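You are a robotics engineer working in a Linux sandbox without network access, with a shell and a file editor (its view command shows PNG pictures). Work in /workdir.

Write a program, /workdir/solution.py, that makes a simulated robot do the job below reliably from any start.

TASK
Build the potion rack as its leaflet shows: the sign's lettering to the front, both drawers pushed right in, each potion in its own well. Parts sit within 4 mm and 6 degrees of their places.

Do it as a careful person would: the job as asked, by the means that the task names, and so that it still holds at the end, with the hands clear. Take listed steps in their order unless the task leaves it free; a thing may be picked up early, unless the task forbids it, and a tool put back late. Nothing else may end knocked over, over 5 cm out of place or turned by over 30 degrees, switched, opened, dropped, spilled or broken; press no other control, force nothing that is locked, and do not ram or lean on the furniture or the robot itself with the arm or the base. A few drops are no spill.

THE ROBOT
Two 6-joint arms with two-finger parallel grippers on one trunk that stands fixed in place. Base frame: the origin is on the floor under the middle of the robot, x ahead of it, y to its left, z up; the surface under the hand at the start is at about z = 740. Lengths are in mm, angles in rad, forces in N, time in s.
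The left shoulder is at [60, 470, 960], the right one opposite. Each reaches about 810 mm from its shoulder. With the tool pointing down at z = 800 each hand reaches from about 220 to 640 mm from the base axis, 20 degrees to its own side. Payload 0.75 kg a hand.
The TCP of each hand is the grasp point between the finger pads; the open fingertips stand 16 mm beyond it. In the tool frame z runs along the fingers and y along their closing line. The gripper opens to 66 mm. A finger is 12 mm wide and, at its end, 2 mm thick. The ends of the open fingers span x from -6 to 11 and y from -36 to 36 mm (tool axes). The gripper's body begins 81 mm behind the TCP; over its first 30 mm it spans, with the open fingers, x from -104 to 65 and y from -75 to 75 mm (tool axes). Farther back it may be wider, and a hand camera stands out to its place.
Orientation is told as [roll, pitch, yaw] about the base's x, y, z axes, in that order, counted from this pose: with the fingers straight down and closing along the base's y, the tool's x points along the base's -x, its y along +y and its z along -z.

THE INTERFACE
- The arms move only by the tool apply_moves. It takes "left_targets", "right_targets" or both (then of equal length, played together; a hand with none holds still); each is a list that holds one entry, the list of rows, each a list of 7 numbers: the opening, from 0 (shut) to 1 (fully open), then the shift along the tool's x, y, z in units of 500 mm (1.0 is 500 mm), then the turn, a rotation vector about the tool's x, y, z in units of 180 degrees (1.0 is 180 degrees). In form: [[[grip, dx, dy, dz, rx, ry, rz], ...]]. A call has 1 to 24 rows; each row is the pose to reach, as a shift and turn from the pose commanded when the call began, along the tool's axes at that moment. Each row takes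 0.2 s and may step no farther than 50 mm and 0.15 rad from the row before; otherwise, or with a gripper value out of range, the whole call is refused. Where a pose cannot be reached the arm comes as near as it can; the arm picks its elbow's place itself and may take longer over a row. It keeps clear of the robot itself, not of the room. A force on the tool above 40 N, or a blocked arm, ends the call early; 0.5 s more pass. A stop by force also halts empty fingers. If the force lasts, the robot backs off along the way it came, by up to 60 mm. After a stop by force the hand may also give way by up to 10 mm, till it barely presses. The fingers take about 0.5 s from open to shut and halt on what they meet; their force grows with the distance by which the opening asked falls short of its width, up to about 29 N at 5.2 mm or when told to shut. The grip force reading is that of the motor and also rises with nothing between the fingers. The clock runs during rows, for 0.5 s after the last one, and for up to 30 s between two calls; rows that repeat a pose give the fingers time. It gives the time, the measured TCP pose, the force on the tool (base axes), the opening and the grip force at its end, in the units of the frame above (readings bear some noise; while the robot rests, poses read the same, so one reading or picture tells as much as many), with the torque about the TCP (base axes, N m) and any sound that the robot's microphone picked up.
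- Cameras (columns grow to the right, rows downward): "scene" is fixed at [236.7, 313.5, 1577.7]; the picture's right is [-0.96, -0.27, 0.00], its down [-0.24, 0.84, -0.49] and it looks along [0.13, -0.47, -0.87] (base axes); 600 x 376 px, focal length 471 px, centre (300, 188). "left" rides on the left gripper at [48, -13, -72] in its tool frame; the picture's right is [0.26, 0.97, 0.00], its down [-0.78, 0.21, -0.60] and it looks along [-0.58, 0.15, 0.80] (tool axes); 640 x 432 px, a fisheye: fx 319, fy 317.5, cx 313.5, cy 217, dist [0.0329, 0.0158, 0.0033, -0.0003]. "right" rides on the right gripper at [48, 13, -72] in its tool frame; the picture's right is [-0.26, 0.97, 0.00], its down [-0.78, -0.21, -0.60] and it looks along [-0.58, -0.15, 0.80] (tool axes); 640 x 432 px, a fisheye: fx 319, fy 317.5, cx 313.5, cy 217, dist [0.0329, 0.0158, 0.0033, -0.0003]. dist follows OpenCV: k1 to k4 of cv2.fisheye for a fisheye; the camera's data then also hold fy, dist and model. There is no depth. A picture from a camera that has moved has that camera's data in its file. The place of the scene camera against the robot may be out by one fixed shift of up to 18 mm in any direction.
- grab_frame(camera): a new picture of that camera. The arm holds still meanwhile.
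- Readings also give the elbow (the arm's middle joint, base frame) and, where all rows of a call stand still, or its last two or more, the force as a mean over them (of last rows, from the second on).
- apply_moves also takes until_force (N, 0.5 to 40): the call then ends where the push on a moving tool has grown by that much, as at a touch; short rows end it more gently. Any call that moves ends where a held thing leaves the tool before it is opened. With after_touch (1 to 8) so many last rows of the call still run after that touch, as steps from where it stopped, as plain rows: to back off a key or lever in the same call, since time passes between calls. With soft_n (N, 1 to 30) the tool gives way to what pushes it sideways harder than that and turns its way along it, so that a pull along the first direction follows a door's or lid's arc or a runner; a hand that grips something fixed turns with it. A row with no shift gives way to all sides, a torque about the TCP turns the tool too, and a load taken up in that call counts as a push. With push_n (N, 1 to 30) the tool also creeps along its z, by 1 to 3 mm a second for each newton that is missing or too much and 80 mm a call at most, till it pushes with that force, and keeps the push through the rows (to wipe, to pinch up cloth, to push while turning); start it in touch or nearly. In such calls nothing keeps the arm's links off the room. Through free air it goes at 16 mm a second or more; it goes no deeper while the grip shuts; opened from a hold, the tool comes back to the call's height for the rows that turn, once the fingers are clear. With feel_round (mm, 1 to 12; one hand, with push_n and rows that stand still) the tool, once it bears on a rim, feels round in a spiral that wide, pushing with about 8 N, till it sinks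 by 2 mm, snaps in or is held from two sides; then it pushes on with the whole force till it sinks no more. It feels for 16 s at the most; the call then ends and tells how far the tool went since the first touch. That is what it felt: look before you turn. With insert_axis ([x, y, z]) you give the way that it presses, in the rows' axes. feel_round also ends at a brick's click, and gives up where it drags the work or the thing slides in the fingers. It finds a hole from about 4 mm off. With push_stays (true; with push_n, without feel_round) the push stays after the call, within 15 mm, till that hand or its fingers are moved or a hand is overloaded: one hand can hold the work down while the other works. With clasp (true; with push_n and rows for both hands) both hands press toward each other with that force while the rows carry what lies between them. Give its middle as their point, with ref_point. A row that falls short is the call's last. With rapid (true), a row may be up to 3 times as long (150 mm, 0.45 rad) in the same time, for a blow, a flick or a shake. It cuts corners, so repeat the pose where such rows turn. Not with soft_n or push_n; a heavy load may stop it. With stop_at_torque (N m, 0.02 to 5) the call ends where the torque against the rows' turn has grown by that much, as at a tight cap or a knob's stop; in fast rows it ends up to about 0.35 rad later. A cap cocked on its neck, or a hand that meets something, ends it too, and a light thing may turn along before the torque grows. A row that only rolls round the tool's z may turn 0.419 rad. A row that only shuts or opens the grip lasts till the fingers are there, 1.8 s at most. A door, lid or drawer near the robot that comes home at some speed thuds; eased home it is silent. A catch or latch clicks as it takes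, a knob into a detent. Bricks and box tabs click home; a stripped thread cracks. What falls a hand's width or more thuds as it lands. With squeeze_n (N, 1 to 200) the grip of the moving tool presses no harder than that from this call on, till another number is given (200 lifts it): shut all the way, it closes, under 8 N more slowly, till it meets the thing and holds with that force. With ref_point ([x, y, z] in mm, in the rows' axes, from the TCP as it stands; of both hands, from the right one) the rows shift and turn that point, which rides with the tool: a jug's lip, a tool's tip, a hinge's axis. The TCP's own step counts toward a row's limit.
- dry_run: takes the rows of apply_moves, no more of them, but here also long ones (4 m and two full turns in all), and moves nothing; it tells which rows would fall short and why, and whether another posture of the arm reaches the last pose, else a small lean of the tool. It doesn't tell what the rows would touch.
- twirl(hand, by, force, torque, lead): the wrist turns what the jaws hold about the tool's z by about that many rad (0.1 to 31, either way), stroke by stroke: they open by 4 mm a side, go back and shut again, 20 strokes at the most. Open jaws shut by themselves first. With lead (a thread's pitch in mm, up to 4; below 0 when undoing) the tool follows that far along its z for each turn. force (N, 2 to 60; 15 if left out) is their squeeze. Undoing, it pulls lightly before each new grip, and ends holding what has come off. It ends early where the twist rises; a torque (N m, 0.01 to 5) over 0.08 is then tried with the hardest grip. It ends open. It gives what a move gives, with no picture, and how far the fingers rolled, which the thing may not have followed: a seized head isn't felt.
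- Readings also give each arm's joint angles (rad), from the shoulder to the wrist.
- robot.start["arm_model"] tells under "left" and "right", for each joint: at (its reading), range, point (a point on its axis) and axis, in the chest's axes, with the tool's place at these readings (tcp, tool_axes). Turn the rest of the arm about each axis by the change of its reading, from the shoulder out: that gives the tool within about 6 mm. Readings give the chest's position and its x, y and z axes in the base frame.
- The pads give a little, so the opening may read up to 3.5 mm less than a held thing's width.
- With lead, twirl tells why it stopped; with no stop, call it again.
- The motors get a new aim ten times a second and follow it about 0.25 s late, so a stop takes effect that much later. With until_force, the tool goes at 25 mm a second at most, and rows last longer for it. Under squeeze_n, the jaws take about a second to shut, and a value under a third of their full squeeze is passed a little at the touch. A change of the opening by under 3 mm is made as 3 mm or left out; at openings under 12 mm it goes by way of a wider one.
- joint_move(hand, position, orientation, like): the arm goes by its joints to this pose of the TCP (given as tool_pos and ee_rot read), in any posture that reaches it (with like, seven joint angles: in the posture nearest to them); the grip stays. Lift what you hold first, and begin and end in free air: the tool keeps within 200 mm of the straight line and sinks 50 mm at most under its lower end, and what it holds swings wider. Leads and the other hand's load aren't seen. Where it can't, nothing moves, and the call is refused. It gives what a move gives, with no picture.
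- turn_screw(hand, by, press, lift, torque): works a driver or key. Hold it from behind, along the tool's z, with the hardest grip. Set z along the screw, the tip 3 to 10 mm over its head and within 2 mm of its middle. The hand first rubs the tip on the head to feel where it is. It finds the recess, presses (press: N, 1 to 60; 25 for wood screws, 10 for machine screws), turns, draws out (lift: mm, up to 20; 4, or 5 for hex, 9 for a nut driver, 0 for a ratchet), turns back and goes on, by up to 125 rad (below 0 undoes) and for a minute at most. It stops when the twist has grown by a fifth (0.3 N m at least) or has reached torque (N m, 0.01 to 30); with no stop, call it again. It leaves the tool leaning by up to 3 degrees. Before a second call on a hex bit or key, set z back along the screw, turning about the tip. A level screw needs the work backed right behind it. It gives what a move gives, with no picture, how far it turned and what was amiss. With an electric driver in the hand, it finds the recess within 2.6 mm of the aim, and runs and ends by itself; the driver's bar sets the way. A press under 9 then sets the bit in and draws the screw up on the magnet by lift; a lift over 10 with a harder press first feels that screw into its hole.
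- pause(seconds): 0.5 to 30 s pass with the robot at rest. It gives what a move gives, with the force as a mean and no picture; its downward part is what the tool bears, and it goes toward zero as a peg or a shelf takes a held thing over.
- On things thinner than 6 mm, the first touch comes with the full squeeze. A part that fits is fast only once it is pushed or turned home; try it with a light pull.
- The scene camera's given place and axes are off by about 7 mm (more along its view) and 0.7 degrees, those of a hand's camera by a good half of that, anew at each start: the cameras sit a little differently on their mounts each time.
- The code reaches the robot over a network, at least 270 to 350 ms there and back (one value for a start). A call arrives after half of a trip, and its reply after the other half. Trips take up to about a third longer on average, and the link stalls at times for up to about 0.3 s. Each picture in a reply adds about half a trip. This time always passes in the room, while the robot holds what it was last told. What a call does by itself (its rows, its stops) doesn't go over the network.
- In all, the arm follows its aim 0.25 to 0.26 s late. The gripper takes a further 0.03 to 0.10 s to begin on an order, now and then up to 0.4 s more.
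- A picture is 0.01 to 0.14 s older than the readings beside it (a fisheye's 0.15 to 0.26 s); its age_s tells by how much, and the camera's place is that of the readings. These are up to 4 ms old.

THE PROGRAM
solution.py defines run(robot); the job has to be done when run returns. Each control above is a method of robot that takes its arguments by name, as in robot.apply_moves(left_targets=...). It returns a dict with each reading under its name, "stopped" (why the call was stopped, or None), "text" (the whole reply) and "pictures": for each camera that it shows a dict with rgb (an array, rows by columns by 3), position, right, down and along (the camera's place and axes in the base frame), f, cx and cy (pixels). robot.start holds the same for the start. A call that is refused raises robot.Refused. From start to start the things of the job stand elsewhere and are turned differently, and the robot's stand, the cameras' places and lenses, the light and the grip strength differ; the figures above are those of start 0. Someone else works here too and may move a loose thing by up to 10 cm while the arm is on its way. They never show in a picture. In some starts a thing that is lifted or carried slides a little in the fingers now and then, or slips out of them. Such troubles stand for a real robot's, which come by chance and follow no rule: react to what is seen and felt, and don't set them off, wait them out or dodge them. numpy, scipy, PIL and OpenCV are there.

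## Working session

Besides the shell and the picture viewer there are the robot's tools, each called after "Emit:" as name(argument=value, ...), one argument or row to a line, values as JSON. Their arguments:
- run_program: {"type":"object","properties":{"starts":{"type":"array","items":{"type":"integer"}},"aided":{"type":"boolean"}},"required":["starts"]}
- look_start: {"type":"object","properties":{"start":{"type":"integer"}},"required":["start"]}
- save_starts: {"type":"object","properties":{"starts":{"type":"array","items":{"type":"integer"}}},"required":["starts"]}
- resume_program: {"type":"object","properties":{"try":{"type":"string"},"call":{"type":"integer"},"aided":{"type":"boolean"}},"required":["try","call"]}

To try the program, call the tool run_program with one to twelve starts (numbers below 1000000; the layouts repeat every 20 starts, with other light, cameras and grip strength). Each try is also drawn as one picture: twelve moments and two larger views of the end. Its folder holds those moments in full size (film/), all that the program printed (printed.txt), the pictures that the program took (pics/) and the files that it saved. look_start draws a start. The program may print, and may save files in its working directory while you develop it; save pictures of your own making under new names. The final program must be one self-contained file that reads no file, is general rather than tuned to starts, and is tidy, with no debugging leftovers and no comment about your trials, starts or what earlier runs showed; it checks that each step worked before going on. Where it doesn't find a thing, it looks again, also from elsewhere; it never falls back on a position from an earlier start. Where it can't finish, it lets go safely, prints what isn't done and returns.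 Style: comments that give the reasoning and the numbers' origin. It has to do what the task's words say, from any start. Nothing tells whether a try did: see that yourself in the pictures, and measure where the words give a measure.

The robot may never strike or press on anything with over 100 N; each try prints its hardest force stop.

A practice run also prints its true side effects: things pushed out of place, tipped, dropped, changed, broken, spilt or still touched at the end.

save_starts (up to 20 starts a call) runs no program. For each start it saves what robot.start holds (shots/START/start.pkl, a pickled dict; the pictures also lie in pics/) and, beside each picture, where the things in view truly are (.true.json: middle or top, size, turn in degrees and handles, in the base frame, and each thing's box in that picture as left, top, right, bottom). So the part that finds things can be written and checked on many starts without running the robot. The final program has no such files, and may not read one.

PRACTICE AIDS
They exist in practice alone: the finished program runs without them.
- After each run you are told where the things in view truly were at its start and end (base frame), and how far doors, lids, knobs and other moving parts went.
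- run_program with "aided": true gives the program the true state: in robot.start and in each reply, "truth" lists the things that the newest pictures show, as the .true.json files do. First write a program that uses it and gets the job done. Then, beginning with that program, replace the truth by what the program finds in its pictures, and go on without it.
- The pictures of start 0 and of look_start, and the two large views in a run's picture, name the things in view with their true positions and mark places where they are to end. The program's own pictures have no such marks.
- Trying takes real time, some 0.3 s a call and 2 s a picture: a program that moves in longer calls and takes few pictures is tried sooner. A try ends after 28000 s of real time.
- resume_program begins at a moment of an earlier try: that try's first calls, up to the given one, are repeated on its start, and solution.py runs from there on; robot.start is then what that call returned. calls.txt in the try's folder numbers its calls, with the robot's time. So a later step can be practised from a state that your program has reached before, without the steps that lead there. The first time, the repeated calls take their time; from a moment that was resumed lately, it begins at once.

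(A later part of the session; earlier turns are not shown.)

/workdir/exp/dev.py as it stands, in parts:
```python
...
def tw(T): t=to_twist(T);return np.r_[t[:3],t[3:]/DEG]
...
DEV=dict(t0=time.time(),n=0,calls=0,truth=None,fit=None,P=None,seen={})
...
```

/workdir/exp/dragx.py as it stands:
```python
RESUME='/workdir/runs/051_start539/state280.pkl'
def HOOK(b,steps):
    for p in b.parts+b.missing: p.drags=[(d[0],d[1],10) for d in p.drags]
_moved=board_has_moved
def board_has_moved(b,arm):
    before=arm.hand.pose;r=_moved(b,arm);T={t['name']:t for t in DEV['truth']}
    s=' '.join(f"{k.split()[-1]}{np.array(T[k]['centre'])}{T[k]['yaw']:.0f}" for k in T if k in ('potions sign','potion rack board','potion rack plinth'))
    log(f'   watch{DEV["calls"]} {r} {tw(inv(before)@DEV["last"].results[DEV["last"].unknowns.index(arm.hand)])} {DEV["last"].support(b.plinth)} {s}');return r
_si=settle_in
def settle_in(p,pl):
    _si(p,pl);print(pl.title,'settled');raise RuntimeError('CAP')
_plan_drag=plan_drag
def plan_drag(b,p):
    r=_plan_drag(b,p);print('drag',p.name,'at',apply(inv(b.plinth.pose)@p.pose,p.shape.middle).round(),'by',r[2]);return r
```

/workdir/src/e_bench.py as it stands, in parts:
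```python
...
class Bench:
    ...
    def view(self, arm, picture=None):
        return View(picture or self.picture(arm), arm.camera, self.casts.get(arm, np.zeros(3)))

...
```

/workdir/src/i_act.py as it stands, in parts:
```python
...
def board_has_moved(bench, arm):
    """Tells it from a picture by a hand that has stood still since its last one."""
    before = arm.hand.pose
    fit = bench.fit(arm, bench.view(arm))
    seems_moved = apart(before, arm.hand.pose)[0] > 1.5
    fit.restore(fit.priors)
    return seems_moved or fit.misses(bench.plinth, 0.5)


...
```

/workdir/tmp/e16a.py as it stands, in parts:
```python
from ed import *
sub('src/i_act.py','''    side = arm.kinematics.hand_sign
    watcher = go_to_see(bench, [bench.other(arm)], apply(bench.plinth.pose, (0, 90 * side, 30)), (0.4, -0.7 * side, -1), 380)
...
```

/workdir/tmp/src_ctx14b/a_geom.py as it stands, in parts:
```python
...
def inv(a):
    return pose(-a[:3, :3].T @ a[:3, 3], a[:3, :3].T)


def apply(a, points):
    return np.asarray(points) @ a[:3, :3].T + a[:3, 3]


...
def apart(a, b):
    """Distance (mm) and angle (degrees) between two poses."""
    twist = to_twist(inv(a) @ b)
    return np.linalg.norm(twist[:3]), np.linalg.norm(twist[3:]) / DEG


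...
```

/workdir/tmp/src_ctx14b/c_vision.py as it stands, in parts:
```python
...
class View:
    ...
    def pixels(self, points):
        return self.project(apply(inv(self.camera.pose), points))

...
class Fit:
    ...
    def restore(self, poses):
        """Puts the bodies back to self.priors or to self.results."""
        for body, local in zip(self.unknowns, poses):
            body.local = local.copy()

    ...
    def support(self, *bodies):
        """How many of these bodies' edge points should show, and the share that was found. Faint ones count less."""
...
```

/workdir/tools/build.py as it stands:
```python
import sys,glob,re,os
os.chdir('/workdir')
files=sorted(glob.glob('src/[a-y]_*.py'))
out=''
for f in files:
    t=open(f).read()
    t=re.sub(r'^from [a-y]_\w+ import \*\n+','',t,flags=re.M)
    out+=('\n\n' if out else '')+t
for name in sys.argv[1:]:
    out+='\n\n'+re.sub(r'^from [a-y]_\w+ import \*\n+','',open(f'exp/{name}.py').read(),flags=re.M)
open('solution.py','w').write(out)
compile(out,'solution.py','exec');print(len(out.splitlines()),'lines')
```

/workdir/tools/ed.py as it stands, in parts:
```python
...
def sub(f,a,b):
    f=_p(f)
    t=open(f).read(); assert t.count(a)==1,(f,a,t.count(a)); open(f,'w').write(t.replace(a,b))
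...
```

```bash
cd /workdir && cat src/d_arm.py; ls runs/053_start539/ | grep fit | tr '\n' ' '; ls runs/053_start539/pics | tr '\n' ' '
```

```text
from c_vision import *

# ----------------------------------------------------------------------------
# One arm: where its hand truly is, and how to bring it somewhere
# ----------------------------------------------------------------------------

OPENING = 66.0
ROW_UNITS = 500, 500, 500, np.pi, np.pi, np.pi
FINGER_SHAPES = {side: Shape(*finger_solids(side), spacing=1.5) for side in (-1, 1)}


class Mishap(Exception):
    """A step didn't go as planned. The job then takes stock and tries again."""


class NoWay(Mishap):
    """An arm can't get where it was sent, but it has met nothing."""


class Stuck(Exception):
    """The job can't be finished."""


class PoseError:
    """A Kalman filter for the difference between the hand's true pose and the one read from the motors.

    Its state: the joints' offsets (6), their give under the arm's weight (6), a shift of the shoulder (3)
    and a twist of the hand (6) that holds only near the posture of the last look.
    """

    PRIOR = np.concatenate([np.array([1.2, 1.5, 1.5, 3, 3, 3, 0, 2, 2, 3, 3, 3]) * DEG, [6, 6, 4],
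                            [2, 2, 2], [0.5 * DEG] * 3]) ** 2
    NEAR = 0.5  # rad: over such a change of posture the local twist is forgotten

    def __init__(self, kinematics):
        self.kinematics = kinematics
        self.state, self.doubt, self.last = np.zeros(21), np.diag(self.PRIOR), np.zeros(6)

    def _levers(self, q):
        """The hand's lever about each joint against gravity, in arm lengths."""
        points, axes, tool = self.kinematics.frames(q)
        return (np.cross(apply(tool, (-15, 0, -110)) - points, -EZ) * axes).sum(1) / (600, 600, 400, 200, 200, 200)

    def _kept(self, q):
        return np.concatenate([np.ones(15), np.full(6, np.exp(-0.5 * ((q - self.last) ** 2).sum() / self.NEAR ** 2))])

    def true_pose(self, q):
        state = self.state * self._kept(q)
        return (shift(*state[12:15]) @ self.kinematics.tool(q + state[:6] + state[6:12] * self._levers(q))
                @ from_twist(state[15:]))

    def joints_for(self, tool):
        """The joint readings at which the hand truly has this pose."""
        q = self.last
        for _ in range(4):
            state = self.state * self._kept(q)
            q = (self.kinematics.joints(shift(*-state[12:15]) @ tool @ inv(from_twist(state[15:])))
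                 - state[:6] - state[6:12] * self._levers(q))
        return q

    def _spread(self, q):
        kept, jacobian = self._kept(q), self.kinematics.jacobian(q + self.state[:6])
        doubt = self.doubt * np.outer(kept, kept) + np.diag(self.PRIOR * (1 - kept ** 2))
        doubt[15:, 15:] += spread(0.5, 0.12)  # the readings' noise
        shoulder = np.vstack([self.kinematics.tool(q)[:3, :3].T, np.zeros((3, 3))])
        return doubt, np.hstack([jacobian, jacobian * self._levers(q), shoulder, np.eye(6)])

    def unsettle(self, q):
        """Allows for the joints' backlash, about a degree each, which a push on the hand can take up."""
        effect = self.kinematics.jacobian(q) * DEG
        self.state, self.doubt, self.last = self.state * self._kept(q), self._spread(q)[0], q
        self.doubt[15:, 15:] += effect @ effect.T

    def unanchor(self, anchor):
        """Allows for the anchor's own error. To the arm, that is a turn of its waist and a shift of its shoulder.

        Gives the changes of the state for a typical error along x, along y and about z.
        """
        effect = np.zeros((21, 3))
        effect[12:15] = np.column_stack([EX, EY, np.cross(EZ, self.kinematics.shoulder - anchor)])
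        effect[0, 2] = self.kinematics.hand_sign
        effect *= 25, 25, 5 * DEG
        self.doubt = self.doubt + effect @ effect.T
        return effect

    def doubt_at(self, q):
        doubt, effect = self._spread(q)
        return effect @ doubt @ effect.T

    def learn(self, q, tool, tool_doubt):
        """Takes in the outcome of a fit that began from true_pose(q) and doubt_at(q)."""
        doubt, effect = self._spread(q)
        before = effect @ doubt @ effect.T
        gain = doubt @ effect.T @ np.linalg.inv(before)
        self.state, self.last = self.state * self._kept(q), q
        for _ in range(3):
            self.state = self.state + gain @ to_twist(inv(self.true_pose(q)) @ tool)
        self.doubt = doubt - gain @ (before - tool_doubt) @ gain.T


class Arm:
    # Measured in free air, for each joint, in rad: the command leads the reading by LEAD_UP while the angle
    # grows and by LEAD_DOWN while it shrinks. The shoulder's large figure is the arm's weight at 480 mm.
    LEAD_UP = np.array([3, -3.5, 4, 4, 6, 3.5]) / 1000
    LEAD_DOWN = np.array([-3, -40, -14, -3, -6, -4]) / 1000
    STIFFNESS = np.array([120, 165, 180, 70, 120, 20]) * 1000.0  # N mm / rad, from pressing on the board

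    def __init__(self, robot, name):
        self.robot, self.name = robot, name
        self.kinematics = Kinematics(robot.start["arm_model"][name], robot.start["chest position"])
        self.error = PoseError(self.kinematics)
        self.hand = Body(name + " hand", np.eye(4), Shape([], palm_solids(self.kinematics.hand_sign)))
        self.fingers = [Body(name + " finger", np.eye(4), FINGER_SHAPES[side], self.hand) for side in (-1, 1)]
        self.note(robot.start)
        mount = inv(self.read) @ camera_pose(robot.start["pictures"][name])
        self.camera = Body(name + " camera", mount, None, self.hand)
        self.opening, self.held, self.grasp = OPENING, None, None
        self.heading, self.trim = np.zeros(6), np.zeros((2, 6))
        self.aim, self.aim_is_exact = self.read, False

    @property
    def bodies(self):
        return [self.hand, *self.fingers]

    def note(self, reply):
        axes = Rotation.from_euler("xyz", reply[self.name + "_ee_rot"]).as_matrix() @ FINGERS_DOWN
        self.read = pose(reply[self.name + "_tool_pos"], axes)
        self.q = self.kinematics.joints(self.read)
        self.width = reply[self.name + "_width"]
        self.hand.local = self.error.true_pose(self.q)
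        self.set_fingers(self.width)

    def set_fingers(self, width):
        for side, finger in zip((-1, 1), self.fingers):
            finger.local = shift(y=side * width / 2)

    def _lead(self, q):
        """What the command must be ahead of the reading to get the joints through their friction."""
        lever = np.linalg.norm((self.kinematics.tool(q)[:3, 3] - self.kinematics.shoulder)[:2])
        down = self.LEAD_DOWN * (1, 0.25 + 0.75 * lever / 480, 1, 1, 1, 1) + self.trim[0]
        return down + (self.LEAD_UP + self.trim[1] - down) * (self.heading + 1) / 2

    def _send(self, aims, **options):
        """Plays the aims as rows, 24 to a call."""
        while aims:
            rows = [[self.opening / OPENING, *(to_twist(inv(self.aim) @ aim) / ROW_UNITS).tolist()]
                    for aim in aims[:24]]
            try:
                reply = self.robot.apply_moves(**{self.name + "_targets": [rows]}, **options)
            except self.robot.Refused as refusal:
                raise NoWay(f"the {self.name} arm's move was refused: {refusal}") from refusal
            self.note(reply)
            if reply["stopped"] or "out of reach" in reply["text"]:
                self.aim, self.aim_is_exact = self.read, False
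                if reply["stopped"]:
                    raise Mishap(f"the {self.name} arm has {reply['stopped']}")
                raise NoWay(f"the {self.name} arm doesn't reach")
            self.aim, aims = aims[:24][-1], aims[24:]

    def resync(self):
        """Rows count from the commanded pose, which isn't told; a joint move on the spot sets it. Needs free air."""
        if not self.aim_is_exact:
            aim = self.kinematics.tool(self.q + self._lead(self.q))
            angles = Rotation.from_matrix(aim[:3, :3] @ FINGERS_DOWN).as_euler("xyz")
            try:
                self.note(self.robot.joint_move(hand=self.name, position=aim[:3, 3].tolist(),
                                                orientation=angles.tolist(), like=np.insert(self.q, 2, 0).tolist()))
                self.aim, self.aim_is_exact = aim, True
            except self.robot.Refused:
                pass  # the leads' trim makes up for it until the next chance

    def play(self, postures, force=None, **options):
        """Goes through the postures, one to a row. With force (N, base frame) it leans on what is in its way."""
        aims, previous = [], self.q
        for q in postures:
            motion, load, previous = q - previous, 0, q
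            if force is not None:
                # The joints are kept on the point of going where it pushes, whatever else they do meanwhile.
                jacobian = self.kinematics.jacobian(q)
                push = np.append(force @ self.kinematics.tool(q)[:3, :3], np.zeros(3))
                motion, load = np.linalg.solve(jacobian, 10 * unit(push)), jacobian.T @ push / self.STIFFNESS
            self.heading = np.clip(self.heading + motion / 0.002, -1, 1)
            aim, last = self.kinematics.tool(q + self._lead(q) + load), (aims or [self.aim])[-1]
            steps = int(max(np.divide(apart(last, aim), (45, 8)))) + 1  # a row may step 50 mm and 8.6 degrees
            aims += [between(last, aim, (k + 1) / steps) for k in range(steps)]
        self._send(aims + aims[-1:], **options)

    def line(self, target, step=20.0):
        """Postures along the straight line to a true pose, step mm (or a third as many degrees) apart."""
        steps = int(max(np.divide(apart(self.hand.pose, target), (step, step / 3)))) + 1
        return [self.error.joints_for(between(self.hand.pose, target, (k + 1) / steps)) for k in range(steps)]

    def move(self, target, step=20.0, **options):
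        """A straight move through free air; what it misses by trims the leads."""
        postures = self.line(target, step)
        self.play(postures, **options)
        miss = np.clip(postures[-1] - self.q, -0.015, 0.015)
        self.trim = np.clip(self.trim + miss * (0.35 + 0.2 * np.outer((-1, 1), self.heading)), -0.025, 0.025)

    def settle(self, target, mm=1.0, degrees=0.6, tries=5):
        for _ in range(tries):
            if max(np.divide(apart(self.hand.pose, target), (mm, degrees))) < 1:
                break
            self.move(target)

    def give(self, direction):
        """How far the fingertips yield to a push along a direction, in mm/N."""
        levers = self.kinematics.jacobian(self.q)[:3].T @ (direction @ self.read[:3, :3])
        return (levers ** 2 / self.STIFFNESS).sum()

    def grip(self, opening):
        self.opening = opening
        self._send([self.aim] * 3)
fit0284.jpg fit0286.jpg fit0288.jpg fit0291.jpg fit0294.jpg fit0297.jpg fit0300.jpg fit0313.jpg fit0318.jpg fit0320.jpg fit0322.jpg fit0324.jpg fit0327.jpg fit0330.jpg fit0332.jpg fit0334.jpg fit0336.jpg fit0339.jpg fit0342.jpg fit0344.jpg fit0346.jpg fit0348.jpg fit0351.jpg fit0354.jpg fit0356.jpg fit0358.jpg fit0360.jpg fit0363.jpg fit0366.jpg 325_right.json 325_right.png 327_right.json 327_right.png 330_right.json 330_right.png 333_left.json 333_left.png 337_right.json 337_right.png 340_left.json 340_left.png 344_right.json 344_right.png 352_left.json 352_left.png 357_left.json 357_left.png 363_right.json 363_right.png 365_right.json 365_right.png 367_right.json 367_right.png 369_right.json 369_right.png 373_left.json 373_left.png 376_right.json 376_right.png 378_right.json 378_right.png 380_right.json 380_right.png 383_right.json 383_right.png 386_left.json 386_left.png 389_right.json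 389_right.png 392_right.json 392_right.png 394_right.json 394_right.png 396_right.json 396_right.png 399_left.json 399_left.png 403_right.json 403_right.png 405_right.json 405_right.png 407_right.json 407_right.png 409_right.json 409_right.png 413_left.json 413_left.png 416_right.json 416_right.png 
```

```bash
cd /workdir && cat > tmp/e16b.py <<'EOF'
from ed import *
sub('src/i_act.py','''    before = arm.hand.pose
    fit = bench.fit(arm, bench.view(arm))
    seems_moved = apart(before, arm.hand.pose)[0] > 1.5
''','''    view, corners = bench.view(arm), apply(bench.plinth.pose, bench.plinth.shape.corners)
    before = view.pixels(corners)
    fit = bench.fit(arm, view)
    seems_moved = np.abs(view.pixels(corners) - before).max() > 2.5  # 3 mm at that distance
''')
sub('exp/dragx.py','''before=arm.hand.pose;r=_moved(b,arm)''','''C=apply(b.plinth.pose,b.plinth.shape.corners);before=arm.hand.pose;r=_moved(b,arm);f=DEV['last'];v=f.views[0];p0=v.pixels(C);f.restore(f.results);px=np.abs(v.pixels(C)-p0).max();f.restore(f.priors)''')
sub('exp/dragx.py','''{tw(inv(before)@DEV["last"].results[DEV["last"].unknowns.index(arm.hand)])} {DEV["last"].support(b.plinth)}''','''px{px:.1f} {f.support(b.plinth)[1]:.2f}''')
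EOF
./py tmp/e16b.py && ./py tools/build.py dev dragx
```

```text
3085 lines
```

Emit:
resume_program(
  try="051_start539",
  call=280,
  aided=true,
)

```text
start 539: the program ran to its end; ended at 642 s after 29 calls; force stops 0; side effects: none; picture: runs/054_start539/film.png
truly, at the start (base frame, mm): stepped side middle [568.0, 176.0, 831.0], turned 0.0 degrees; bottle tread middle [405.0, 188.0, 756.0], turned -44.0 degrees; herb drawer middle [472.0, -251.0, 766.0], turned -80.0 degrees; stepped side middle [508.0, 164.0, 831.0], turned -180.0 degrees; bottle tread middle [321.0, -152.0, 756.0], turned 79.0 degrees; herb drawer middle [472.0, -348.0, 766.0], turned -105.0 degrees; drawer divider middle [538.0, 68.0, 773.0], turned -90.0 degrees; potions sign middle [571.0, -302.0, 769.0], turned -90.0 degrees; red potion middle [378.0, -327.0, 774.0], turned -90.0 degrees; yellow potion middle [397.0, -236.0, 774.0], turned 5.0 degrees; blue potion middle [368.0, -380.0, 774.0], turned 83.0 degrees; green potion middle [353.0, -271.0, 774.0], turned -90.0 degrees; potion rack plinth middle [478.0, -80.0, 764.0], turned -90.0 degrees; potion rack board middle [453.0, -80.0, 750.0], turned -90.0 degrees; potion rack leaflet middle [741.0, -169.0, 873.0], turned -96.0 degrees
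truly, at the end (base frame, mm): stepped side middle [483.0, -146.0, 837.0], turned -90.0 degrees; bottle tread middle [493.0, -80.0, 854.0], turned -90.0 degrees; herb drawer middle [471.0, -251.0, 766.0], turned -80.0 degrees; stepped side middle [483.0, -14.0, 837.0], turned -90.0 degrees; bottle tread middle [448.0, -80.0, 812.0], turned 90.0 degrees; herb drawer middle [472.0, -348.0, 766.0], turned -105.0 degrees; drawer divider middle [464.0, -79.0, 780.0], turned 90.0 degrees; potions sign middle [527.0, -80.0, 919.0], turned -90.0 degrees; red potion middle [378.0, -327.0, 774.0], turned -90.0 degrees; yellow potion middle [397.0, -236.0, 774.0], turned 5.0 degrees; blue potion middle [368.0, -380.0, 774.0], turned 83.0 degrees; green potion middle [353.0, -271.0, 774.0], turned -90.0 degrees; potion rack plinth middle [477.0, -79.0, 764.0], turned -90.0 degrees; potion rack board middle [453.0, -80.0, 750.0], turned -90.0 degrees; potion rack leaflet middle [741.0, -169.0, 873.0], turned -96.0 degrees
[309] sign settled
[309] CAP
[309] real 40 s
```

```bash
cd /workdir && cut -c1-200 runs/054_start539/log.txt | head -20; sed -i 's/state280/state305/' exp/dragx.py; sed -i 's/p.drags=\[(d\[0\],d\[1\],10) for d in p.drags\]/p.drags=[]/' exp/dragx.py; ./py tools/build.py dev dragx
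```

```text
== checkpoint 280
   look282 r marks=148,0.91 hand[ 0.7  0.5 -0.1 -0.1 -0.1 -0.1] sign=43,0.68 w=5.1 slid[1.6 1.4] at[ 50.6  -3.7 183.6  -0.5  -9.8   0.2] err[0.2 0.5 0.3]
[282] seat sign R 1.4 p[ 0 0 27] z[ 0 5 -9] cam[-0 -9 -5] str577 pivot[-3.  0.  0.] entry[  3.5  -2.5  19.5   0.  -10.    0. ]
   look286 r marks=159,0.89 hand[ 0.1 -0.4 -0.1  0.  -0.   0. ] sign=41,0.73 w=5.1 slid[1.8 1.6] at[ 53.3  -2.9 187.6  -0.5  -9.6   0.1] err[-0.   0.3  0.4]
   look288 r marks=145,0.90 hand[-0.1  0.4  0.  -0.1 -0.   0. ] sign=44,0.71 w=5.1 slid[2.1 2. ] at[ 53.4  -3.5 173.5   0.2  -9.5   0.3] err[0.1 0.4 0.3]
      lean293 cmd[  3.5  -2.5  19.5   0.  -10.    0. ] now[ 2.7 -2.8 12.1 -0.3 -9.5  0.4] F[0.5 0.5 1.3] depth 7.4
    sweep (array([0., 1., 0.]), 12.147058823529411, np.float64(7.0)) [ 2.7 -2.8 12.1 -0.3 -9.5  0.4]
    sweep (array([-1., -0., -0.]), 2.5, np.float64(14.0)) [ 2.7 -2.8 12.1 -0.3 -9.5  0.4]
      lean294 cmd[  1.5  -2.5  12.1   0.  -10.    0. ] now[  3.6  -0.3  11.    0.6 -10.    0.1] F[ 2.3  3.5 12.6] depth 8.5
      lean295 cmd[ -0.5  -2.5  11.    0.  -10.    0. ] now[  2.9  -0.9  11.    0.7 -10.3   0.1] F[ 4.8  1.6 12.5] depth 8.5
      lean296 cmd[ -2.5  -2.5  11.    0.  -10.    0. ] now[  0.4  -3.3   6.7   0.1 -10.1   0. ] F[3.5 0.6 5.6] depth 12.8
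      lean297 cmd[ -4.5  -2.5   6.7   0.  -10.    0. ] now[  0.7  -3.4   5.6   0.4 -10.5  -0.2] F[ 7.5  3.2 11.7] depth 13.9
      lean298 cmd[ -6.5  -2.5   5.6   0.  -10.    0. ] now[  0.8  -4.3   5.    0.5 -10.6  -0.3] F[ 8.6  3.3 11.7] depth 14.5
      lean299 cmd[ -2.3  -2.5   5.    0.  -10.    0. ] now[  0.2  -5.1   4.8   0.3 -10.4  -0.2] F[-0.1 -2.5  5.2] depth 14.7
   look300 r marks=142,0.90 hand[-0.2 -0.3  0.6 -0.   0.  -0. ] sign=42,0.74 w=5.1 slid[2.1 2.5] at[ 51.1  -5.1 154.8  -0.6 -10.   -0.1] err[-0.4  1.1 -0.5]
      lean301 cmd[-2.3 -2.5  5.   0.   0.   0. ] now[-1.8 -5.4  0.2 -0.2 -0.1  0.2] F[-3.7 -2.8  4.3] depth 19.3
      lean302 cmd[0. 0. 0. 0. 0. 0.] now[-1.4 -0.4 -0.   0.2 -0.   0.2] F[-4.8 -2.9  6.2] depth 19.5
   look303 r marks=127,0.87 hand[ 0.2 -0.2  0.  -0.  -0.1 -0. ] sign=42,0.72 w=5.1 slid[2.2 3.1] at[ 49.1  -1.6 149.6  -0.3   0.4   0.1] err[-0.8  0.5 -0.4]
      lean304 cmd[-1.5 -0.7 -0.2 -0.3  0.4  0.1] now[-1.2  0.7 -0.4  0.   0.4  0.2] F[ 0.  -0.4  6.4] depth 19.9
    seating sign -> True [-1.2  0.7 -0.4  0.   0.4  0.2]
3085 lines
```

Emit:
resume_program(
  try="051_start539",
  call=305,
  aided=true,
)

```text
start 539: the program ran to its end; ended at 1287 s after 129 calls; force stops 0; side effects: none; picture: runs/055_start539/film.png
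truly, at the start (base frame, mm): stepped side middle [568.0, 176.0, 831.0], turned 0.0 degrees; bottle tread middle [405.0, 188.0, 756.0], turned -44.0 degrees; herb drawer middle [472.0, -251.0, 766.0], turned -80.0 degrees; stepped side middle [508.0, 164.0, 831.0], turned -180.0 degrees; bottle tread middle [321.0, -152.0, 756.0], turned 79.0 degrees; herb drawer middle [472.0, -348.0, 766.0], turned -105.0 degrees; drawer divider middle [538.0, 68.0, 773.0], turned -90.0 degrees; potions sign middle [571.0, -302.0, 769.0], turned -90.0 degrees; red potion middle [378.0, -327.0, 774.0], turned -90.0 degrees; yellow potion middle [397.0, -236.0, 774.0], turned 5.0 degrees; blue potion middle [368.0, -380.0, 774.0], turned 83.0 degrees; green potion middle [353.0, -271.0, 774.0], turned -90.0 degrees; potion rack plinth middle [478.0, -80.0, 764.0], turned -90.0 degrees; potion rack board middle [453.0, -80.0, 750.0], turned -90.0 degrees; potion rack leaflet middle [741.0, -169.0, 873.0], turned -96.0 degrees
truly, at the end (base frame, mm): stepped side middle [483.0, -145.0, 837.0], turned -90.0 degrees; bottle tread middle [493.0, -79.0, 854.0], turned -90.0 degrees; herb drawer middle [471.0, -251.0, 766.0], turned -80.0 degrees; stepped side middle [483.0, -13.0, 837.0], turned -90.0 degrees; bottle tread middle [449.0, -79.0, 812.0], turned 90.0 degrees; herb drawer middle [471.0, -348.0, 766.0], turned -105.0 degrees; drawer divider middle [464.0, -79.0, 780.0], turned 90.0 degrees; potions sign middle [608.0, -287.0, 750.0], turned -87.0 degrees; red potion middle [378.0, -327.0, 774.0], turned -90.0 degrees; yellow potion middle [397.0, -236.0, 774.0], turned 5.0 degrees; blue potion middle [368.0, -380.0, 774.0], turned 83.0 degrees; green potion middle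 [353.0, -271.0, 774.0], turned -90.0 degrees; tea towel middle [598.0, -553.0, 760.0], its own corners [[592.0, -685.0, 741.0], [658.0, -571.0, 742.0], [541.0, -448.0, 741.0], [571.0, -637.0, 759.0]], 23% lying open
[326] drag sign at [ 128. -214.    3.] by [ -0. -18.   0.]
[362] drag sign at [ 129. -215.    3.] by None
[362] no hand can get at the sign
[374] drag sign at [ 129. -215.    3.] by None
[374] no hand can get at the sign
[386] drag sign at [ 129. -215.    3.] by None
[386] no hand can get at the sign
[398] drag sign at [ 129. -215.    2.] by [ 0. 36.  0.]
[433] drag sign at [ 131. -208.    2.] by None
[433] giving up no hand can get at the sign
[434] real 490 s
```

```bash
cd /workdir && grep -v awkward_pickup runs/055_start539/log.txt | cut -c1-200 | grep -n "watch\|drag\|sign=" | head -40
```

```text
12:[326] drag_clear sign
13:[326] !! drag sign at [ 128. -214.    3.] by [ -0. -18.   0.]
15:   look332 r marks=111,0.78 hand[-0.8  0.8  0.  -0.1  0.  -0.1] sign=162,0.96 at[ 110.3 -215.4   10.5   -2.3  113.9    3.3] err[ 0.6 -0.2  0.4]
16:   watch340 True px3.3 0.92 sign[ 606. -293.  752.]-87 plinth[478. -79. 764.]-90 board[453. -80. 750.]-90
28:[362] drag_clear sign
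29:[362] !! drag sign at [ 129. -215.    3.] by None
40:[374] drag_clear sign
41:[374] !! drag sign at [ 129. -215.    3.] by None
52:[386] drag_clear sign
53:[386] !! drag sign at [ 129. -215.    3.] by None
64:[398] drag_clear sign
65:[398] !! drag sign at [ 129. -215.    2.] by [ 0. 36.  0.]
67:   look404 r marks=116,0.81 hand[-0.7  0.9  0.1  0.  -0.  -0.1] sign=159,0.98 at[ 110.8 -216.5   10.1   -2.3  113.3    3.4] err[ 1.2 -0.3  0.2]
68:   watch411 False px2.3 0.92 sign[ 608. -294.  750.]-87 plinth[478. -79. 764.]-90 board[453. -80. 750.]-90
69:   watch413 False px2.4 0.91 sign[ 608. -293.  750.]-87 plinth[478. -79. 764.]-90 board[453. -80. 750.]-90
70:   watch415 False px2.4 0.90 sign[ 609. -291.  750.]-87 plinth[478. -79. 764.]-90 board[453. -80. 750.]-90
71:   watch417 False px2.4 0.94 sign[ 608. -289.  750.]-87 plinth[478. -79. 764.]-90 board[453. -80. 750.]-90
72:   watch419 False px2.4 0.92 sign[ 608. -288.  750.]-87 plinth[478. -79. 764.]-90 board[453. -80. 750.]-90
82:[433] drag_clear sign
83:[433] !! drag sign at [ 131. -208.    2.] by None
```

View /workdir/runs/055_start539/film.png

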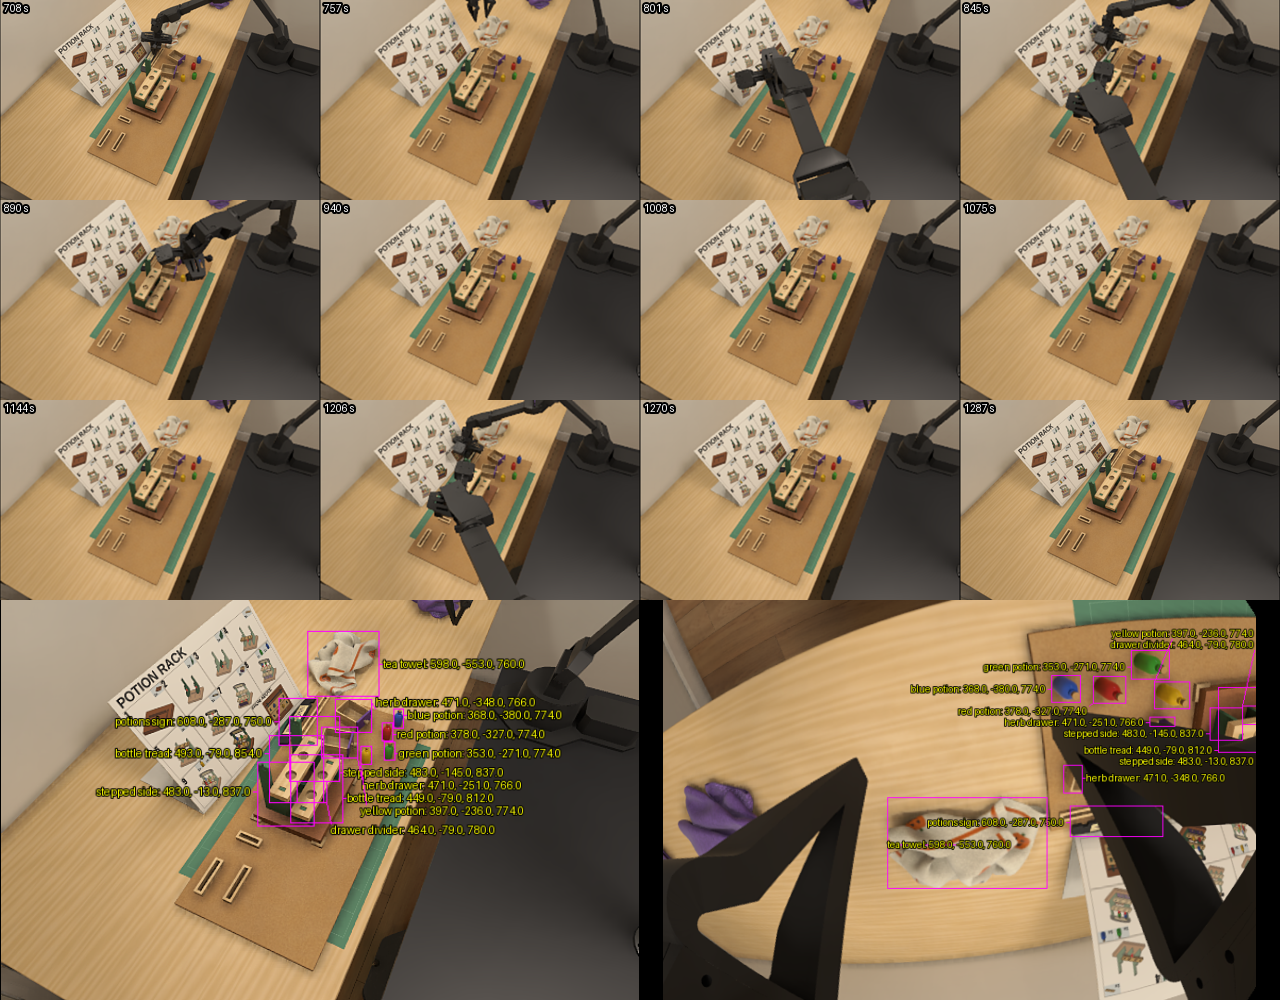

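```bash
cd /workdir && sed -n 1,100p src/g_route.py; cat tmp/backfuzz.py; grep -v awkward_pickup runs/052_start539/log.txt | cut -c1-170 | grep "drag\|seek\|pick_up\|!!" | head -20
```

```text
from f_plan import *

# ----------------------------------------------------------------------------
# Which hand takes a part how, and whether it has to change hands on the way
# ----------------------------------------------------------------------------

LIFT = 35.0  # clears the 12 mm rails and the 14 mm slots with room to spare
STAND_OFF = 60.0  # from so far back along the fingers the camera has the whole pinch in view
NEAR_OFF = 26.0  # the last stop: the fingertips are still outside the part
PEEP = 50  # an opening at which the camera sees well between the fingers
STANDS_ALONE = ("tread", "drawer", "potion")
# The turns that put a part on each of its six sides. One that has fallen among others may rest on any of them.
RESTS = [np.eye(4), turn(EX, 90), turn(EX, -90), turn(EY, 90), turn(EY, -90), turn(EY, 180)]


class Hold:
    """An arm with a grasp. The part is relabelled by twin, one of its symmetries; way is how it is fitted in.

    skew is the tool's departure from the grasp before the fingers shut.
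    """

    def __init__(self, flaw, arm, grasp, twin=np.eye(4), way=None, skew=np.eye(4)):
        self.flaw, self.arm, self.grasp, self.twin, self.way, self.skew = flaw, arm, grasp, twin, way, skew


def can_shut(arm, grasp, tool, obstacles):
    """Whether nothing, such as a rail beside the part, comes between it and a finger."""
    return crowding(arm, int(grasp.width), [tool], obstacles) < np.inf


def best_holds(bench, part, where, pairs, ways, opening):
    """For each pair of arm and grasp, the best twin and way at this pose of the part; best first.

    A way's steps are displacements, in the part's axes: the hand carries the part through them, and it
    comes or goes with open fingers at the last one.
    """
    obstacles, holds = bench.obstacles(part), []
    options = list(itertools.product(symmetries_of(part.name), ways))
    twins = np.array([twin for twin, _ in options])
    passing = np.array([[where @ step for step in way.steps] for _, way in options])
    backs = np.array([shift(z=-back) for back in (0, 25, STAND_OFF)])
    for arm, grasp in pairs:
        tools = twins @ grasp.tool
        carried = passing @ tools[:, None]
        free = carried[:, -1:] @ backs
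        flaws = posture_flaw(arm, np.concatenate([free, carried[:, :-1]], 1))
        flaws = (flaws.max(1) + flaws[:, 0]) / 2
        flaws += [way.flaw(arm, apply(twin, grasp.pinch)) + part.failures[arm, way] for twin, way in options]
        best = Hold(np.inf, arm, grasp)
        for k in np.argsort(flaws)[:12]:
            if flaws[k] < best.flaw - 0.1:
                flaw = flaws[k] + crowding(arm, getattr(grasp, opening), free[k], obstacles)
                if flaw < best.flaw:
                    flaw += crowding(arm, int(grasp.width), carried[k, :-1], obstacles) / 2
                if flaw < best.flaw and can_shut(arm, grasp, free[k, 0], obstacles):
                    best = Hold(flaw, arm, grasp, *options[k])
        if best.flaw < np.inf:
            best.flaw += 1.5 * part.failures[arm, grasp]
            holds.append(best)
    return sorted(holds, key=lambda hold: hold.flaw)


class Upward:
    def __init__(self, where):
        self.steps = [inv(where) @ shift(z=LIFT) @ where, np.eye(4)]

    def flaw(self, arm, pinch):
        return 0.0


def pickups(bench, part, where, pairs=None):
    pairs = pairs or list(itertools.product(bench.arms, grasps_of(part.name)))
    holds = best_holds(bench, part, where, pairs, [Upward(where)], "wide")
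    for hold in holds:
        hold.flaw += hold.grasp.flaw
    return sorted(holds, key=lambda hold: hold.flaw)


def awkward_pickup(bench, part, where, count=30000):
    """For a part that lies where the usual grasps can't get at it: the best of many drawn round them, or None.

    The fingers open less and may come askew, as the pads square the part up when they shut.
    """
    def strays(*deviations):
        twists = RANDOM.normal(0, deviations, (count, 6)) * (1, 1, 1, DEG, DEG, DEG)
        return twists, np.array([shift(*PINCH) @ from_twist(twist) @ shift(*-PINCH) for twist in twists])

    obstacles = bench.obstacles(part)
    usual, twins = RANDOM.choice(grasps_of(part.name), count), RANDOM.choice(symmetries_of(part.name), count)
    squared = np.array([grasp.tool for grasp in usual]) @ strays(14, 0, 4, 0, 6, 0)[1]
    angles, skews = strays(0, 0, 0, 13, 0, 7)
    tools = where @ twins @ squared @ skews
    passing = np.stack([tools @ shift(z=-back) for back in (0, 25, STAND_OFF)] + [shift(z=LIFT) @ tools], 1)
    flaws = np.array([posture_flaw(arm, passing).max(1) for arm in bench.arms]) + ((angles / (10 * DEG)) ** 2).sum(1)
    flaws[:, tools[:, 2, 2] > 0] = np.inf
    best = Hold(np.inf, None, None)
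    for side, k in zip(*np.unravel_index(np.argsort(flaws, None), flaws.shape)):
        arm, grasp = bench.arms[side], Grasp(squared[k], usual[k].width, usual[k].flaw, usual[k].seating_flaw)
        grasp.wide -= 5
        if flaws[side, k] >= best.flaw:
"""Offline: a plate has fallen behind the rack or the rails; does the planner get it into its place?"""
import sys,os
a=sys.argv[1:];sys.argv=sys.argv[:1]
exec(open('/workdir/tmp/dropfuzz.py').read().split("if __name__=='__main__':\n    for seed")[0].replace('b.leaflet','b.true_leaflet'))
def make(seed,kind):
    r=np.random.default_rng(seed);st=int(r.integers(20));b=setup(st);b.true_leaflet=leaflet_body(b,r)
    steps=leaflet_steps(b.plinth)
    places=[pl for s in steps for pl in s]
    places[:2]=steps[0][::-1]
    k=r.choice([i for i,pl in enumerate(places) if pl.name.split()[-1]==kind])
    def next_part(pl):
        ps=[p for p in b.parts if p.name==pl.name and not p.place]
        return min(ps,key=lambda p:p.pose[0,3]+r.normal(0,20))
    for pl in places[:k]:
        p=next_part(pl);p.lay(pl.pose,.3,.3);settle_in(p,pl)
    pl=places[k];p=next_part(pl);p.origin=p.pose
    R=p.pose[:3,:3];ax=R[:,1] if kind=='sign' else R[:,0]
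    if kind in('side','divider','sign'): R=rot(ax*r.choice((-1,1))*88*DEG)@R
    elif kind=='potion': R=rot(EZ*r.uniform(0,7))@rot(EX*90*DEG)
    R=rot(r.normal(0,(2,2,12 if kind=='sign' else 35))*DEG)@R
    x,y={'sign':((105,150),(-250,0)),'side':((70,140),(60,360)),'divider':((90,150),(0,230)),'potion':((90,150),(-300,100))}[kind]
    c=apply(b.plinth.pose,(r.uniform(*x),r.uniform(*y),25))
    T=pose(c,R)@shift(*-p.shape.middle)
    p.lay(rest(b,p,T,r),.3,.3)
    return b,p,next(s for s in steps if pl in s),r,st
if 'find_leaflet' in globals():
    def find_leaflet(b):
        OUT.append('LEAF');b.leaflet=Body('leaflet',b.true_leaflet.local@shift(-2),SHAPES['leaflet'],b.plinth);return True
if __name__=='__main__':
    for seed in range(int(a[1]),int(a[2])):
        for kind in a[0].split(','): trial(seed,kind)
   seek sign (True, 170) True [ 110.3 -216.3   12.3   -2.3  113.5    3. ] err[ 0.6 -1.2  2.4] 7s
   seek sign (True, 35) True [ 110.4 -216.2   11.3   -2.3  113.8    3. ] err[ 0.7 -1.1  1.2] 12s
[326] drag_clear sign
   drag335 [-57.2  33.   18.6] push4 give1.82 gone0.3 lag2.8 z0.9 F[ 4.3  1.  13.7] Fd0.6 sign[ 606. -293.  752.]-87 board[453. -80. 750.]-90
   drag337 [-57.2  33.   18.6] push4 give1.82 gone0.7 lag5.4 z1.5 F[10.5  0.6 11. ] Fd-5.5 sign[ 606. -293.  752.]-87 board[453. -80. 750.]-90
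   drag339 [-57.2  33.   18.6] push4 give1.82 gone2.1 lag6.9 z2.4 F[11.7  0.3 11.3] Fd-6.5 sign[ 604. -293.  752.]-87 board[453. -80. 750.]-90
   drag341 [-57.2  33.   18.6] push4 give1.81 gone4.6 lag7.3 z3.3 F[10.8  1.2 11.2] Fd-5.4 sign[ 602. -293.  752.]-88 board[453. -80. 750.]-90
   drag343 [-57.2  33.   18.6] push4 give1.80 gone6.4 lag8.5 z4.0 F[11.2 -0.3 10.3] Fd-6.7 sign[ 600. -293.  752.]-90 board[453. -80. 750.]-90
   drag345 [-57.2  33.   18.6] push4 give1.79 gone9.6 lag8.2 z5.0 F[ 9.5 -0.9  9.9] Fd-5.7 sign[ 599. -293.  752.]-90 board[453. -80. 750.]-90
   drag347 [-57.2  33.   18.6] push4 give1.79 gone12.1 lag8.7 z5.9 F[10.6  0.2  9.1] Fd-6.3 sign[ 599. -293.  752.]-90 board[453. -80. 750.]-90
   drag349 [-57.2  33.   18.6] push4 give1.79 gone14.1 lag9.6 z6.7 F[10.3 -0.7  9.9] Fd-6.2 sign[ 599. -293.  752.]-90 board[453. -80. 750.]-90
   drag351 [-57.2  33.   18.6] push4 give1.79 gone17.8 lag8.8 z7.3 F[ 9.8 -0.6  8. ] Fd-6.3 sign[ 599. -293.  752.]-90 board[453. -80. 750.]-90
   drag353 [-57.2  33.   18.6] push4 give1.78 gone18.1 lag11.4 z8.0 F[15.6  1.   7.4] Fd-10.5 sign[ 599. -293.  752.]-90 board[453. -80. 750.]-90
   drag355 [-57.2  33.   18.6] push4 give1.78 gone19.8 lag12.7 z8.7 F[15.5 -0.1  6.2] Fd-11.3 sign[ 598. -293.  752.]-90 board[452. -80. 750.]-90
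   drag357 [-57.2  33.   18.6] push4 give1.78 gone23.8 lag11.6 z9.8 F[14.8 -0.2  6.5] Fd-10.7 sign[ 594. -293.  752.]-91 board[449. -79. 750.]-91
   drag359 [-57.2  33.   18.6] push4 give1.78 gone26.3 lag12.1 z10.7 F[15.   0.6  4.4] Fd-11.0 sign[ 591. -293.  752.]-91 board[448. -78. 750.]-91
   drag361 [-57.2  33.   18.6] push4 give1.78 gone29.8 lag11.5 z11.3 F[15.9 -0.1  4.9] Fd-12.0 sign[ 589. -293.  752.]-91 board[446. -78. 750.]-91
   drag363 [-57.2  33.   18.6] push4 give1.77 gone34.3 lag10.0 z12.3 F[14.  -0.4  3.8] Fd-10.8 sign[ 584. -293.  752.]-91 board[443. -77. 750.]-92
   drag365 [-57.2  33.   18.6] push4 give1.77 gone36.8 lag10.4 z13.0 F[14.  -0.5  2.4] Fd-11.3 sign[ 582. -293.  752.]-92 board[441. -76. 750.]-92
   drag367 [-57.2  33.   18.6] push4 give1.77 gone39.8 lag10.3 z13.8 F[14.2  0.5  3.6] Fd-10.6 sign[ 580. -293.  752.]-92 board[439. -76. 750.]-92
```

```bash
cd /workdir && sed -n 1,160p src/f_plan.py; sed -n '/^def sign_solids/,/^def drawer_solids/p;/^RAILS/,/^def surroundings/p' src/b_shapes.py
```

```text
from e_bench import *

# ----------------------------------------------------------------------------
# Grasps, clearances and paths
# ----------------------------------------------------------------------------

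PINCH = np.array([4.4, 0, 11])  # the middle of the patch with which the fingertips hold, in the tool's frame
FINGERTIPS = np.array([4.4, 0, 16])
FAR = 25.0  # gaps beyond this aren't worked out
ROOMY = 20.0  # twice what a moving hand strays from its path
JOINT_STEPS = np.array([0.05, 0.05, 0.07, 0.1, 0.1, 0.12])  # rad to a row, which is up to about 35 mm


def gap(shape, where, other, other_where):
    """The distance between two shapes; below 0 where they overlap."""
    relative, least = inv(other_where) @ where, FAR
    if np.linalg.norm(apply(relative, shape.middle) - other.middle) < shape.radius + other.radius + FAR:
        for a, b, a_in_b in (shape, other, relative), (other, shape, inv(relative)):
            points = apply(a_in_b, a.wires)
            points = points[((points > b.low - FAR) & (points < b.high + FAR)).all(1)]
            least = min(least, b.gaps(points).min(initial=FAR))
    return least


@functools.lru_cache(None)
def hand_shape(hand_sign, opening):
    fingers = [moved(shift(y=side * opening / 2), solid) for side in (-1, 1) for solid in sum(finger_solids(side), [])]
    return Shape([], fingers + palm_solids(hand_sign))


class Grasp:
    """The tool's pose in a part's frame. flaw rates it for carrying, seating_flaw for fitting the part in."""

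    def __init__(self, tool, width, flaw, seating_flaw):
        self.tool, self.width, self.flaw, self.seating_flaw = tool, width, flaw, seating_flaw
        self.pinch = apply(tool, PINCH)
        self.wide, self.loose = int(min(width + 18, OPENING)), int(min(width + 8, OPENING))

    def fits(self, width):
        """The pads give, so the opening reads up to 3.5 mm less than the part's width."""
        return max(self.width - 4, 0.6) < width < self.width + 2.5


# Where each kind of part can be pinched: the point, the closing line, the width, and the two flaws.
# Only one of the places that a part's symmetry makes alike is listed.
NEVER = np.inf
PINCHES = {
    "side": [((x, 0, z), EY, 8, flaw, seating) for x, z, flaw, seating in (
        (-42, 36, 0.8, 3), (-22, 38, 0.3, 0.2), (-4, 40, 0.1, 0), (0, 56, 0, 0.4), (2, 78, 0, 1.5), (20, 44, 0, 0.9),
        (22, 81, 0, 2), (44, 40, 0.3, 3), (44, 70, 0.2, 4), (44, 105, 0.2, 8), (44, 138, 0.3, NEVER))]
    + [((44, y, z), EX, 24, 2 + abs(y) / 3, NEVER) for y in (-3, 0, 3) for z in (112, 135)]
    + [((-52, y, 32), EZ, 36, 3.5, NEVER) for y in (-3, 3)],
    "divider": [((x, 0, z), EY, 8, 0, seating) for x, z, seating in ((0, 32, 0), (-11, 32, 0.2), (-24, 34, 2.5))]
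    + [((x, y, z), EZ, width, 3, NEVER) for x, z, width in ((-32, 31.5, 35), (-10, 24.5, 49)) for y in (-3, 3)]
    + [((0, y, 4), EX, 44, 3, NEVER) for y in (-3, 3)],
    "tread": [((0, y, 9), EX, 42, y / 100, y / 25) for y in (0, 10, 20, 35)]
    + [((0, 66, 9), EX, 42, 0.8, NEVER), ((0, 76, 7), EZ, 14, 1, NEVER), ((-12, 0, 7), EZ, 14, 1, 3),
       ((0, 50, 5), EX, 42, 1.5, NEVER)],
    "sign": [((0, y, z), EX, 6, abs(y) / 80, abs(y) / 60)
             for y, z in ((0, 27), (-24, 26), (24, 26), (-48, 25), (48, 25), (-72, 22), (72, 22))]
    + [((x, y, width / 2), EZ, width, 3 + abs(y) / 80, NEVER) for x in (-3.5, 3.5)
       for y, width in ((0, 40), (-42, 38), (42, 38), (-76, 33), (76, 33))],
    "drawer": [((-19, 0, 21), EY, 57, 0.2, 0), ((6, 0, 21), EY, 57, 0, 3)]
    + [((-27.5, y, 27), EX, 5, 0.5, 0.5) for y in (-15, 15)] + [((6, y, 23), EY, 3, 1, NEVER) for y in (-27, 27)]
    + [((6, y, 15.5), EZ, 31, 2, NEVER) for y in (-25, 25)],
    "potion": [((0, 0, 21), EY, 22, 0, 0), ((0, 0, 44), EY, 9.4, 1, 2), ((0, 0, 25), EZ, 50, 3, NEVER)],
}
SYMMETRIES = {"divider": 2, "tread": 2, "potion": 24}  # turns about z that leave a part the same


def pinching(point, across, angles):
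    """The tool's poses that shut on a point along a line, coming at it from these angles round that line."""
    for angle, sign in itertools.product(angles, (1, -1)):
        along = rot(across * angle * DEG) @ np.roll(across, 1)
        yield pose(point, np.column_stack([np.cross(sign * across, along), sign * across, along])) @ shift(*-PINCH)


def gets_round(shape, grasp, skew=np.eye(4)):
    """Whether the open hand clears the part, and both fingers meet it as they shut, even if the hand is 3 mm out."""
    def distance(hand, tool):
        return gap(hand, tool, shape, np.eye(4))

    tool = grasp.tool @ skew
    return (all(distance(FINGER_SHAPES[side], tool @ shift(x, side * (grasp.width / 2 - 3), -3)) < 0
                for side in (-1, 1) for x in (-3, 3))
            and distance(hand_shape(0, int(grasp.width + 3)), grasp.tool) > 0.3
            and all(distance(hand_shape(0, grasp.wide), tool @ shift(z=-back)) > 3.5 for back in (-3, 20, 45)))


@functools.lru_cache(None)
def grasps_of(name):
    """All ways of coming at the pinches in which the hand clears the part itself."""
    # The upper tread goes in between the posts, where a few degrees count.
    angles = np.arange(0, 360, 7.5 if name == "tread" else 15)
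    found = [Grasp(tool, width, *flaws) for point, across, width, *flaws in PINCHES[name.split()[-1]]
             for tool in pinching(point, across, angles)]
    found = [grasp for grasp in found if gets_round(SHAPES[name], grasp)]
    if name == "tread":
        # With one finger in a well, the hand stays in front of the posts and can lean, which gives more reach.
        found += [Grasp(tool, 11.5, 1.5, 2) for y in (-WELL_Y, WELL_Y)
                  for tool in pinching((-15.2, y, 13), EX, (250, 255, 270, 285, 290))]
    return found


def symmetries_of(name):
    count = SYMMETRIES.get(name.split()[-1], 1)
    return [turn(EZ, 360 * k / count) for k in range(count)]


def posture_flaw(arm, tools):
    """Rates the postures for a stack of tool poses; infinite where the arm can't work in them."""
    tools = shift(*-arm.error.state[12:15]) @ tools
    q = arm.kinematics.joints(tools) - arm.error.state[:6]
    stretch, wrist = arm.kinematics.stretch(tools), q[..., 4] / DEG
    margin = np.minimum(q - arm.kinematics.limits[:, 0], arm.kinematics.limits[:, 1] - q).min(-1)
    # The arm is straight at 606 mm. A straight wrist is singular, and a folded one nears the forearm.
    flaw = (np.maximum(stretch - 555, 0) / 25) ** 2 + (np.maximum(45 - wrist, 0) / 12) ** 2
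    flaw = flaw + (np.maximum(wrist - 92, 0) / 12) ** 2 + 0.1 * q[..., 3] ** 2 + 0.03 * q[..., 5] ** 2
    return np.where((stretch < 598) & (wrist > 22) & (wrist < 112) & (margin > 0.12), flaw, np.inf)


def crowding(arm, opening, tools, obstacles):
    """Rates how near the hand comes to the obstacles in these poses; infinite where it would touch."""
    shape, flaw = hand_shape(arm.kinematics.hand_sign, opening), 0.0
    for body in obstacles:
        where = body.pose
        least = min(gap(shape, tool, body.shape, where) for tool in tools)
        if least < 1:
            return np.inf
        # Within 3.5 mm the hand's error may make it graze, which is harmless on the board and the plinth.
        nearness = (max(12 - least, 0) / 5) ** 2 + 3 * max(3.5 - least, 0)
        flaw += nearness * (0.3 if body.name in ("board", "plinth") else 1)
    return flaw


def forearm_points(arm, q):
    points = arm.kinematics.frames(q + arm.error.state[:6])[0] + arm.error.state[12:15]
    return np.linspace(points[2], points[3], 8)


def room_at(bench, arm, q):
    """The least gap between the arm, with what it holds, and all else."""
    tool, other = arm.error.true_pose(q), bench.other(arm)
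    moving = [(hand_shape(arm.kinematics.hand_sign, int(max(arm.opening, arm.width))), tool)]
    if arm.held:
        moving.append((arm.held.shape, tool @ arm.held.local))
    obstacles = bench.obstacles(arm.held) + other.bodies
    least = min(gap(*mover, body.shape, body.pose) for mover in moving for body in obstacles)
    # A forearm is taken as 40 mm in radius.
    own, others = forearm_points(arm, q), forearm_points(other, other.q)
    least = min([least, np.linalg.norm(own[:, None] - others, axis=2).min() - 80]
                + [shape.gaps(apply(inv(where), others)).min() - 40 for shape, where in moving]
                + [body.shape.gaps(apply(inv(body.pose), own)).min() - 40 for body in obstacles])
    return least


def raised(arm, q, height):
    """The posture so much higher, drawn in toward the shoulder as far as the reach asks for."""
    tool = shift(z=height) @ arm.kinematics.tool(q)
    inward = unit((arm.kinematics.shoulder - apply(tool, (0, 0, -HAND))) * (1, 1, 0))
def sign_solids():
    """The top is half an ellipse. Two notches straddle the sides' posts."""
    angles = np.linspace(0, np.pi, 11)
    outline = [(88, 8), *zip(88 * np.cos(angles), 25.5 + 14.5 * np.sin(angles)), (-88, 8)]
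    notch = about(SIDE_Y, PLATE + PLAY)
    return [([(-3, y, z) for y, z in outline], [(3, y, z) for y, z in outline], "sign"),
            *(box((-3, 3), y, (0, 8), "sign") for y in ((-88, -notch[1]), (-notch[0], notch[0]), (notch[1], 88))),
            box((-3 - PATCH, -3), (-55, 55), (5, 32), "label")]


def drawer_solids():
RAILS = (("side", 30, 244, 90, 80), ("side", 90, 256, 90, 80), ("divider", 60, 148, 0, 52), ("sign", 93, -222, 0, 180))


def board_solids():
    """The board, with its rails and the stops at the plinth's corners."""
    rails = []
    for name, x, y, yaw, length in RAILS:
        where, half = shift(x, y) @ turn(EZ, yaw + 90 * (name == "sign")), 6 if name == "sign" else 7
        rails += [moved(where, box(about(0, length), about(side * half, 5), (0, 12), "wood")) for side in (-1, 1)]
    stops = [box(about(x * 73, 28), about(y * 88, 28), (0, 8), "wood") for x in (-1, 1) for y in (-1, 1)]
    return [box((-175, 125), (-330, 330), (-8, 0), "board")], rails + stops


def unexplored_solids():
    """Where loose parts may stand before they have been seen; a side, the tallest, is 164 mm high."""
    return [box((-200, 140), (-360, 360), (0, 170), "wood")]


def ground_solids():
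    return [box((-210, 160), (-270, 270), (-9, -8), "mat"), box((-230, 420), (-900, 550), (-50, -9), "bench")]


def surroundings_solids():
```

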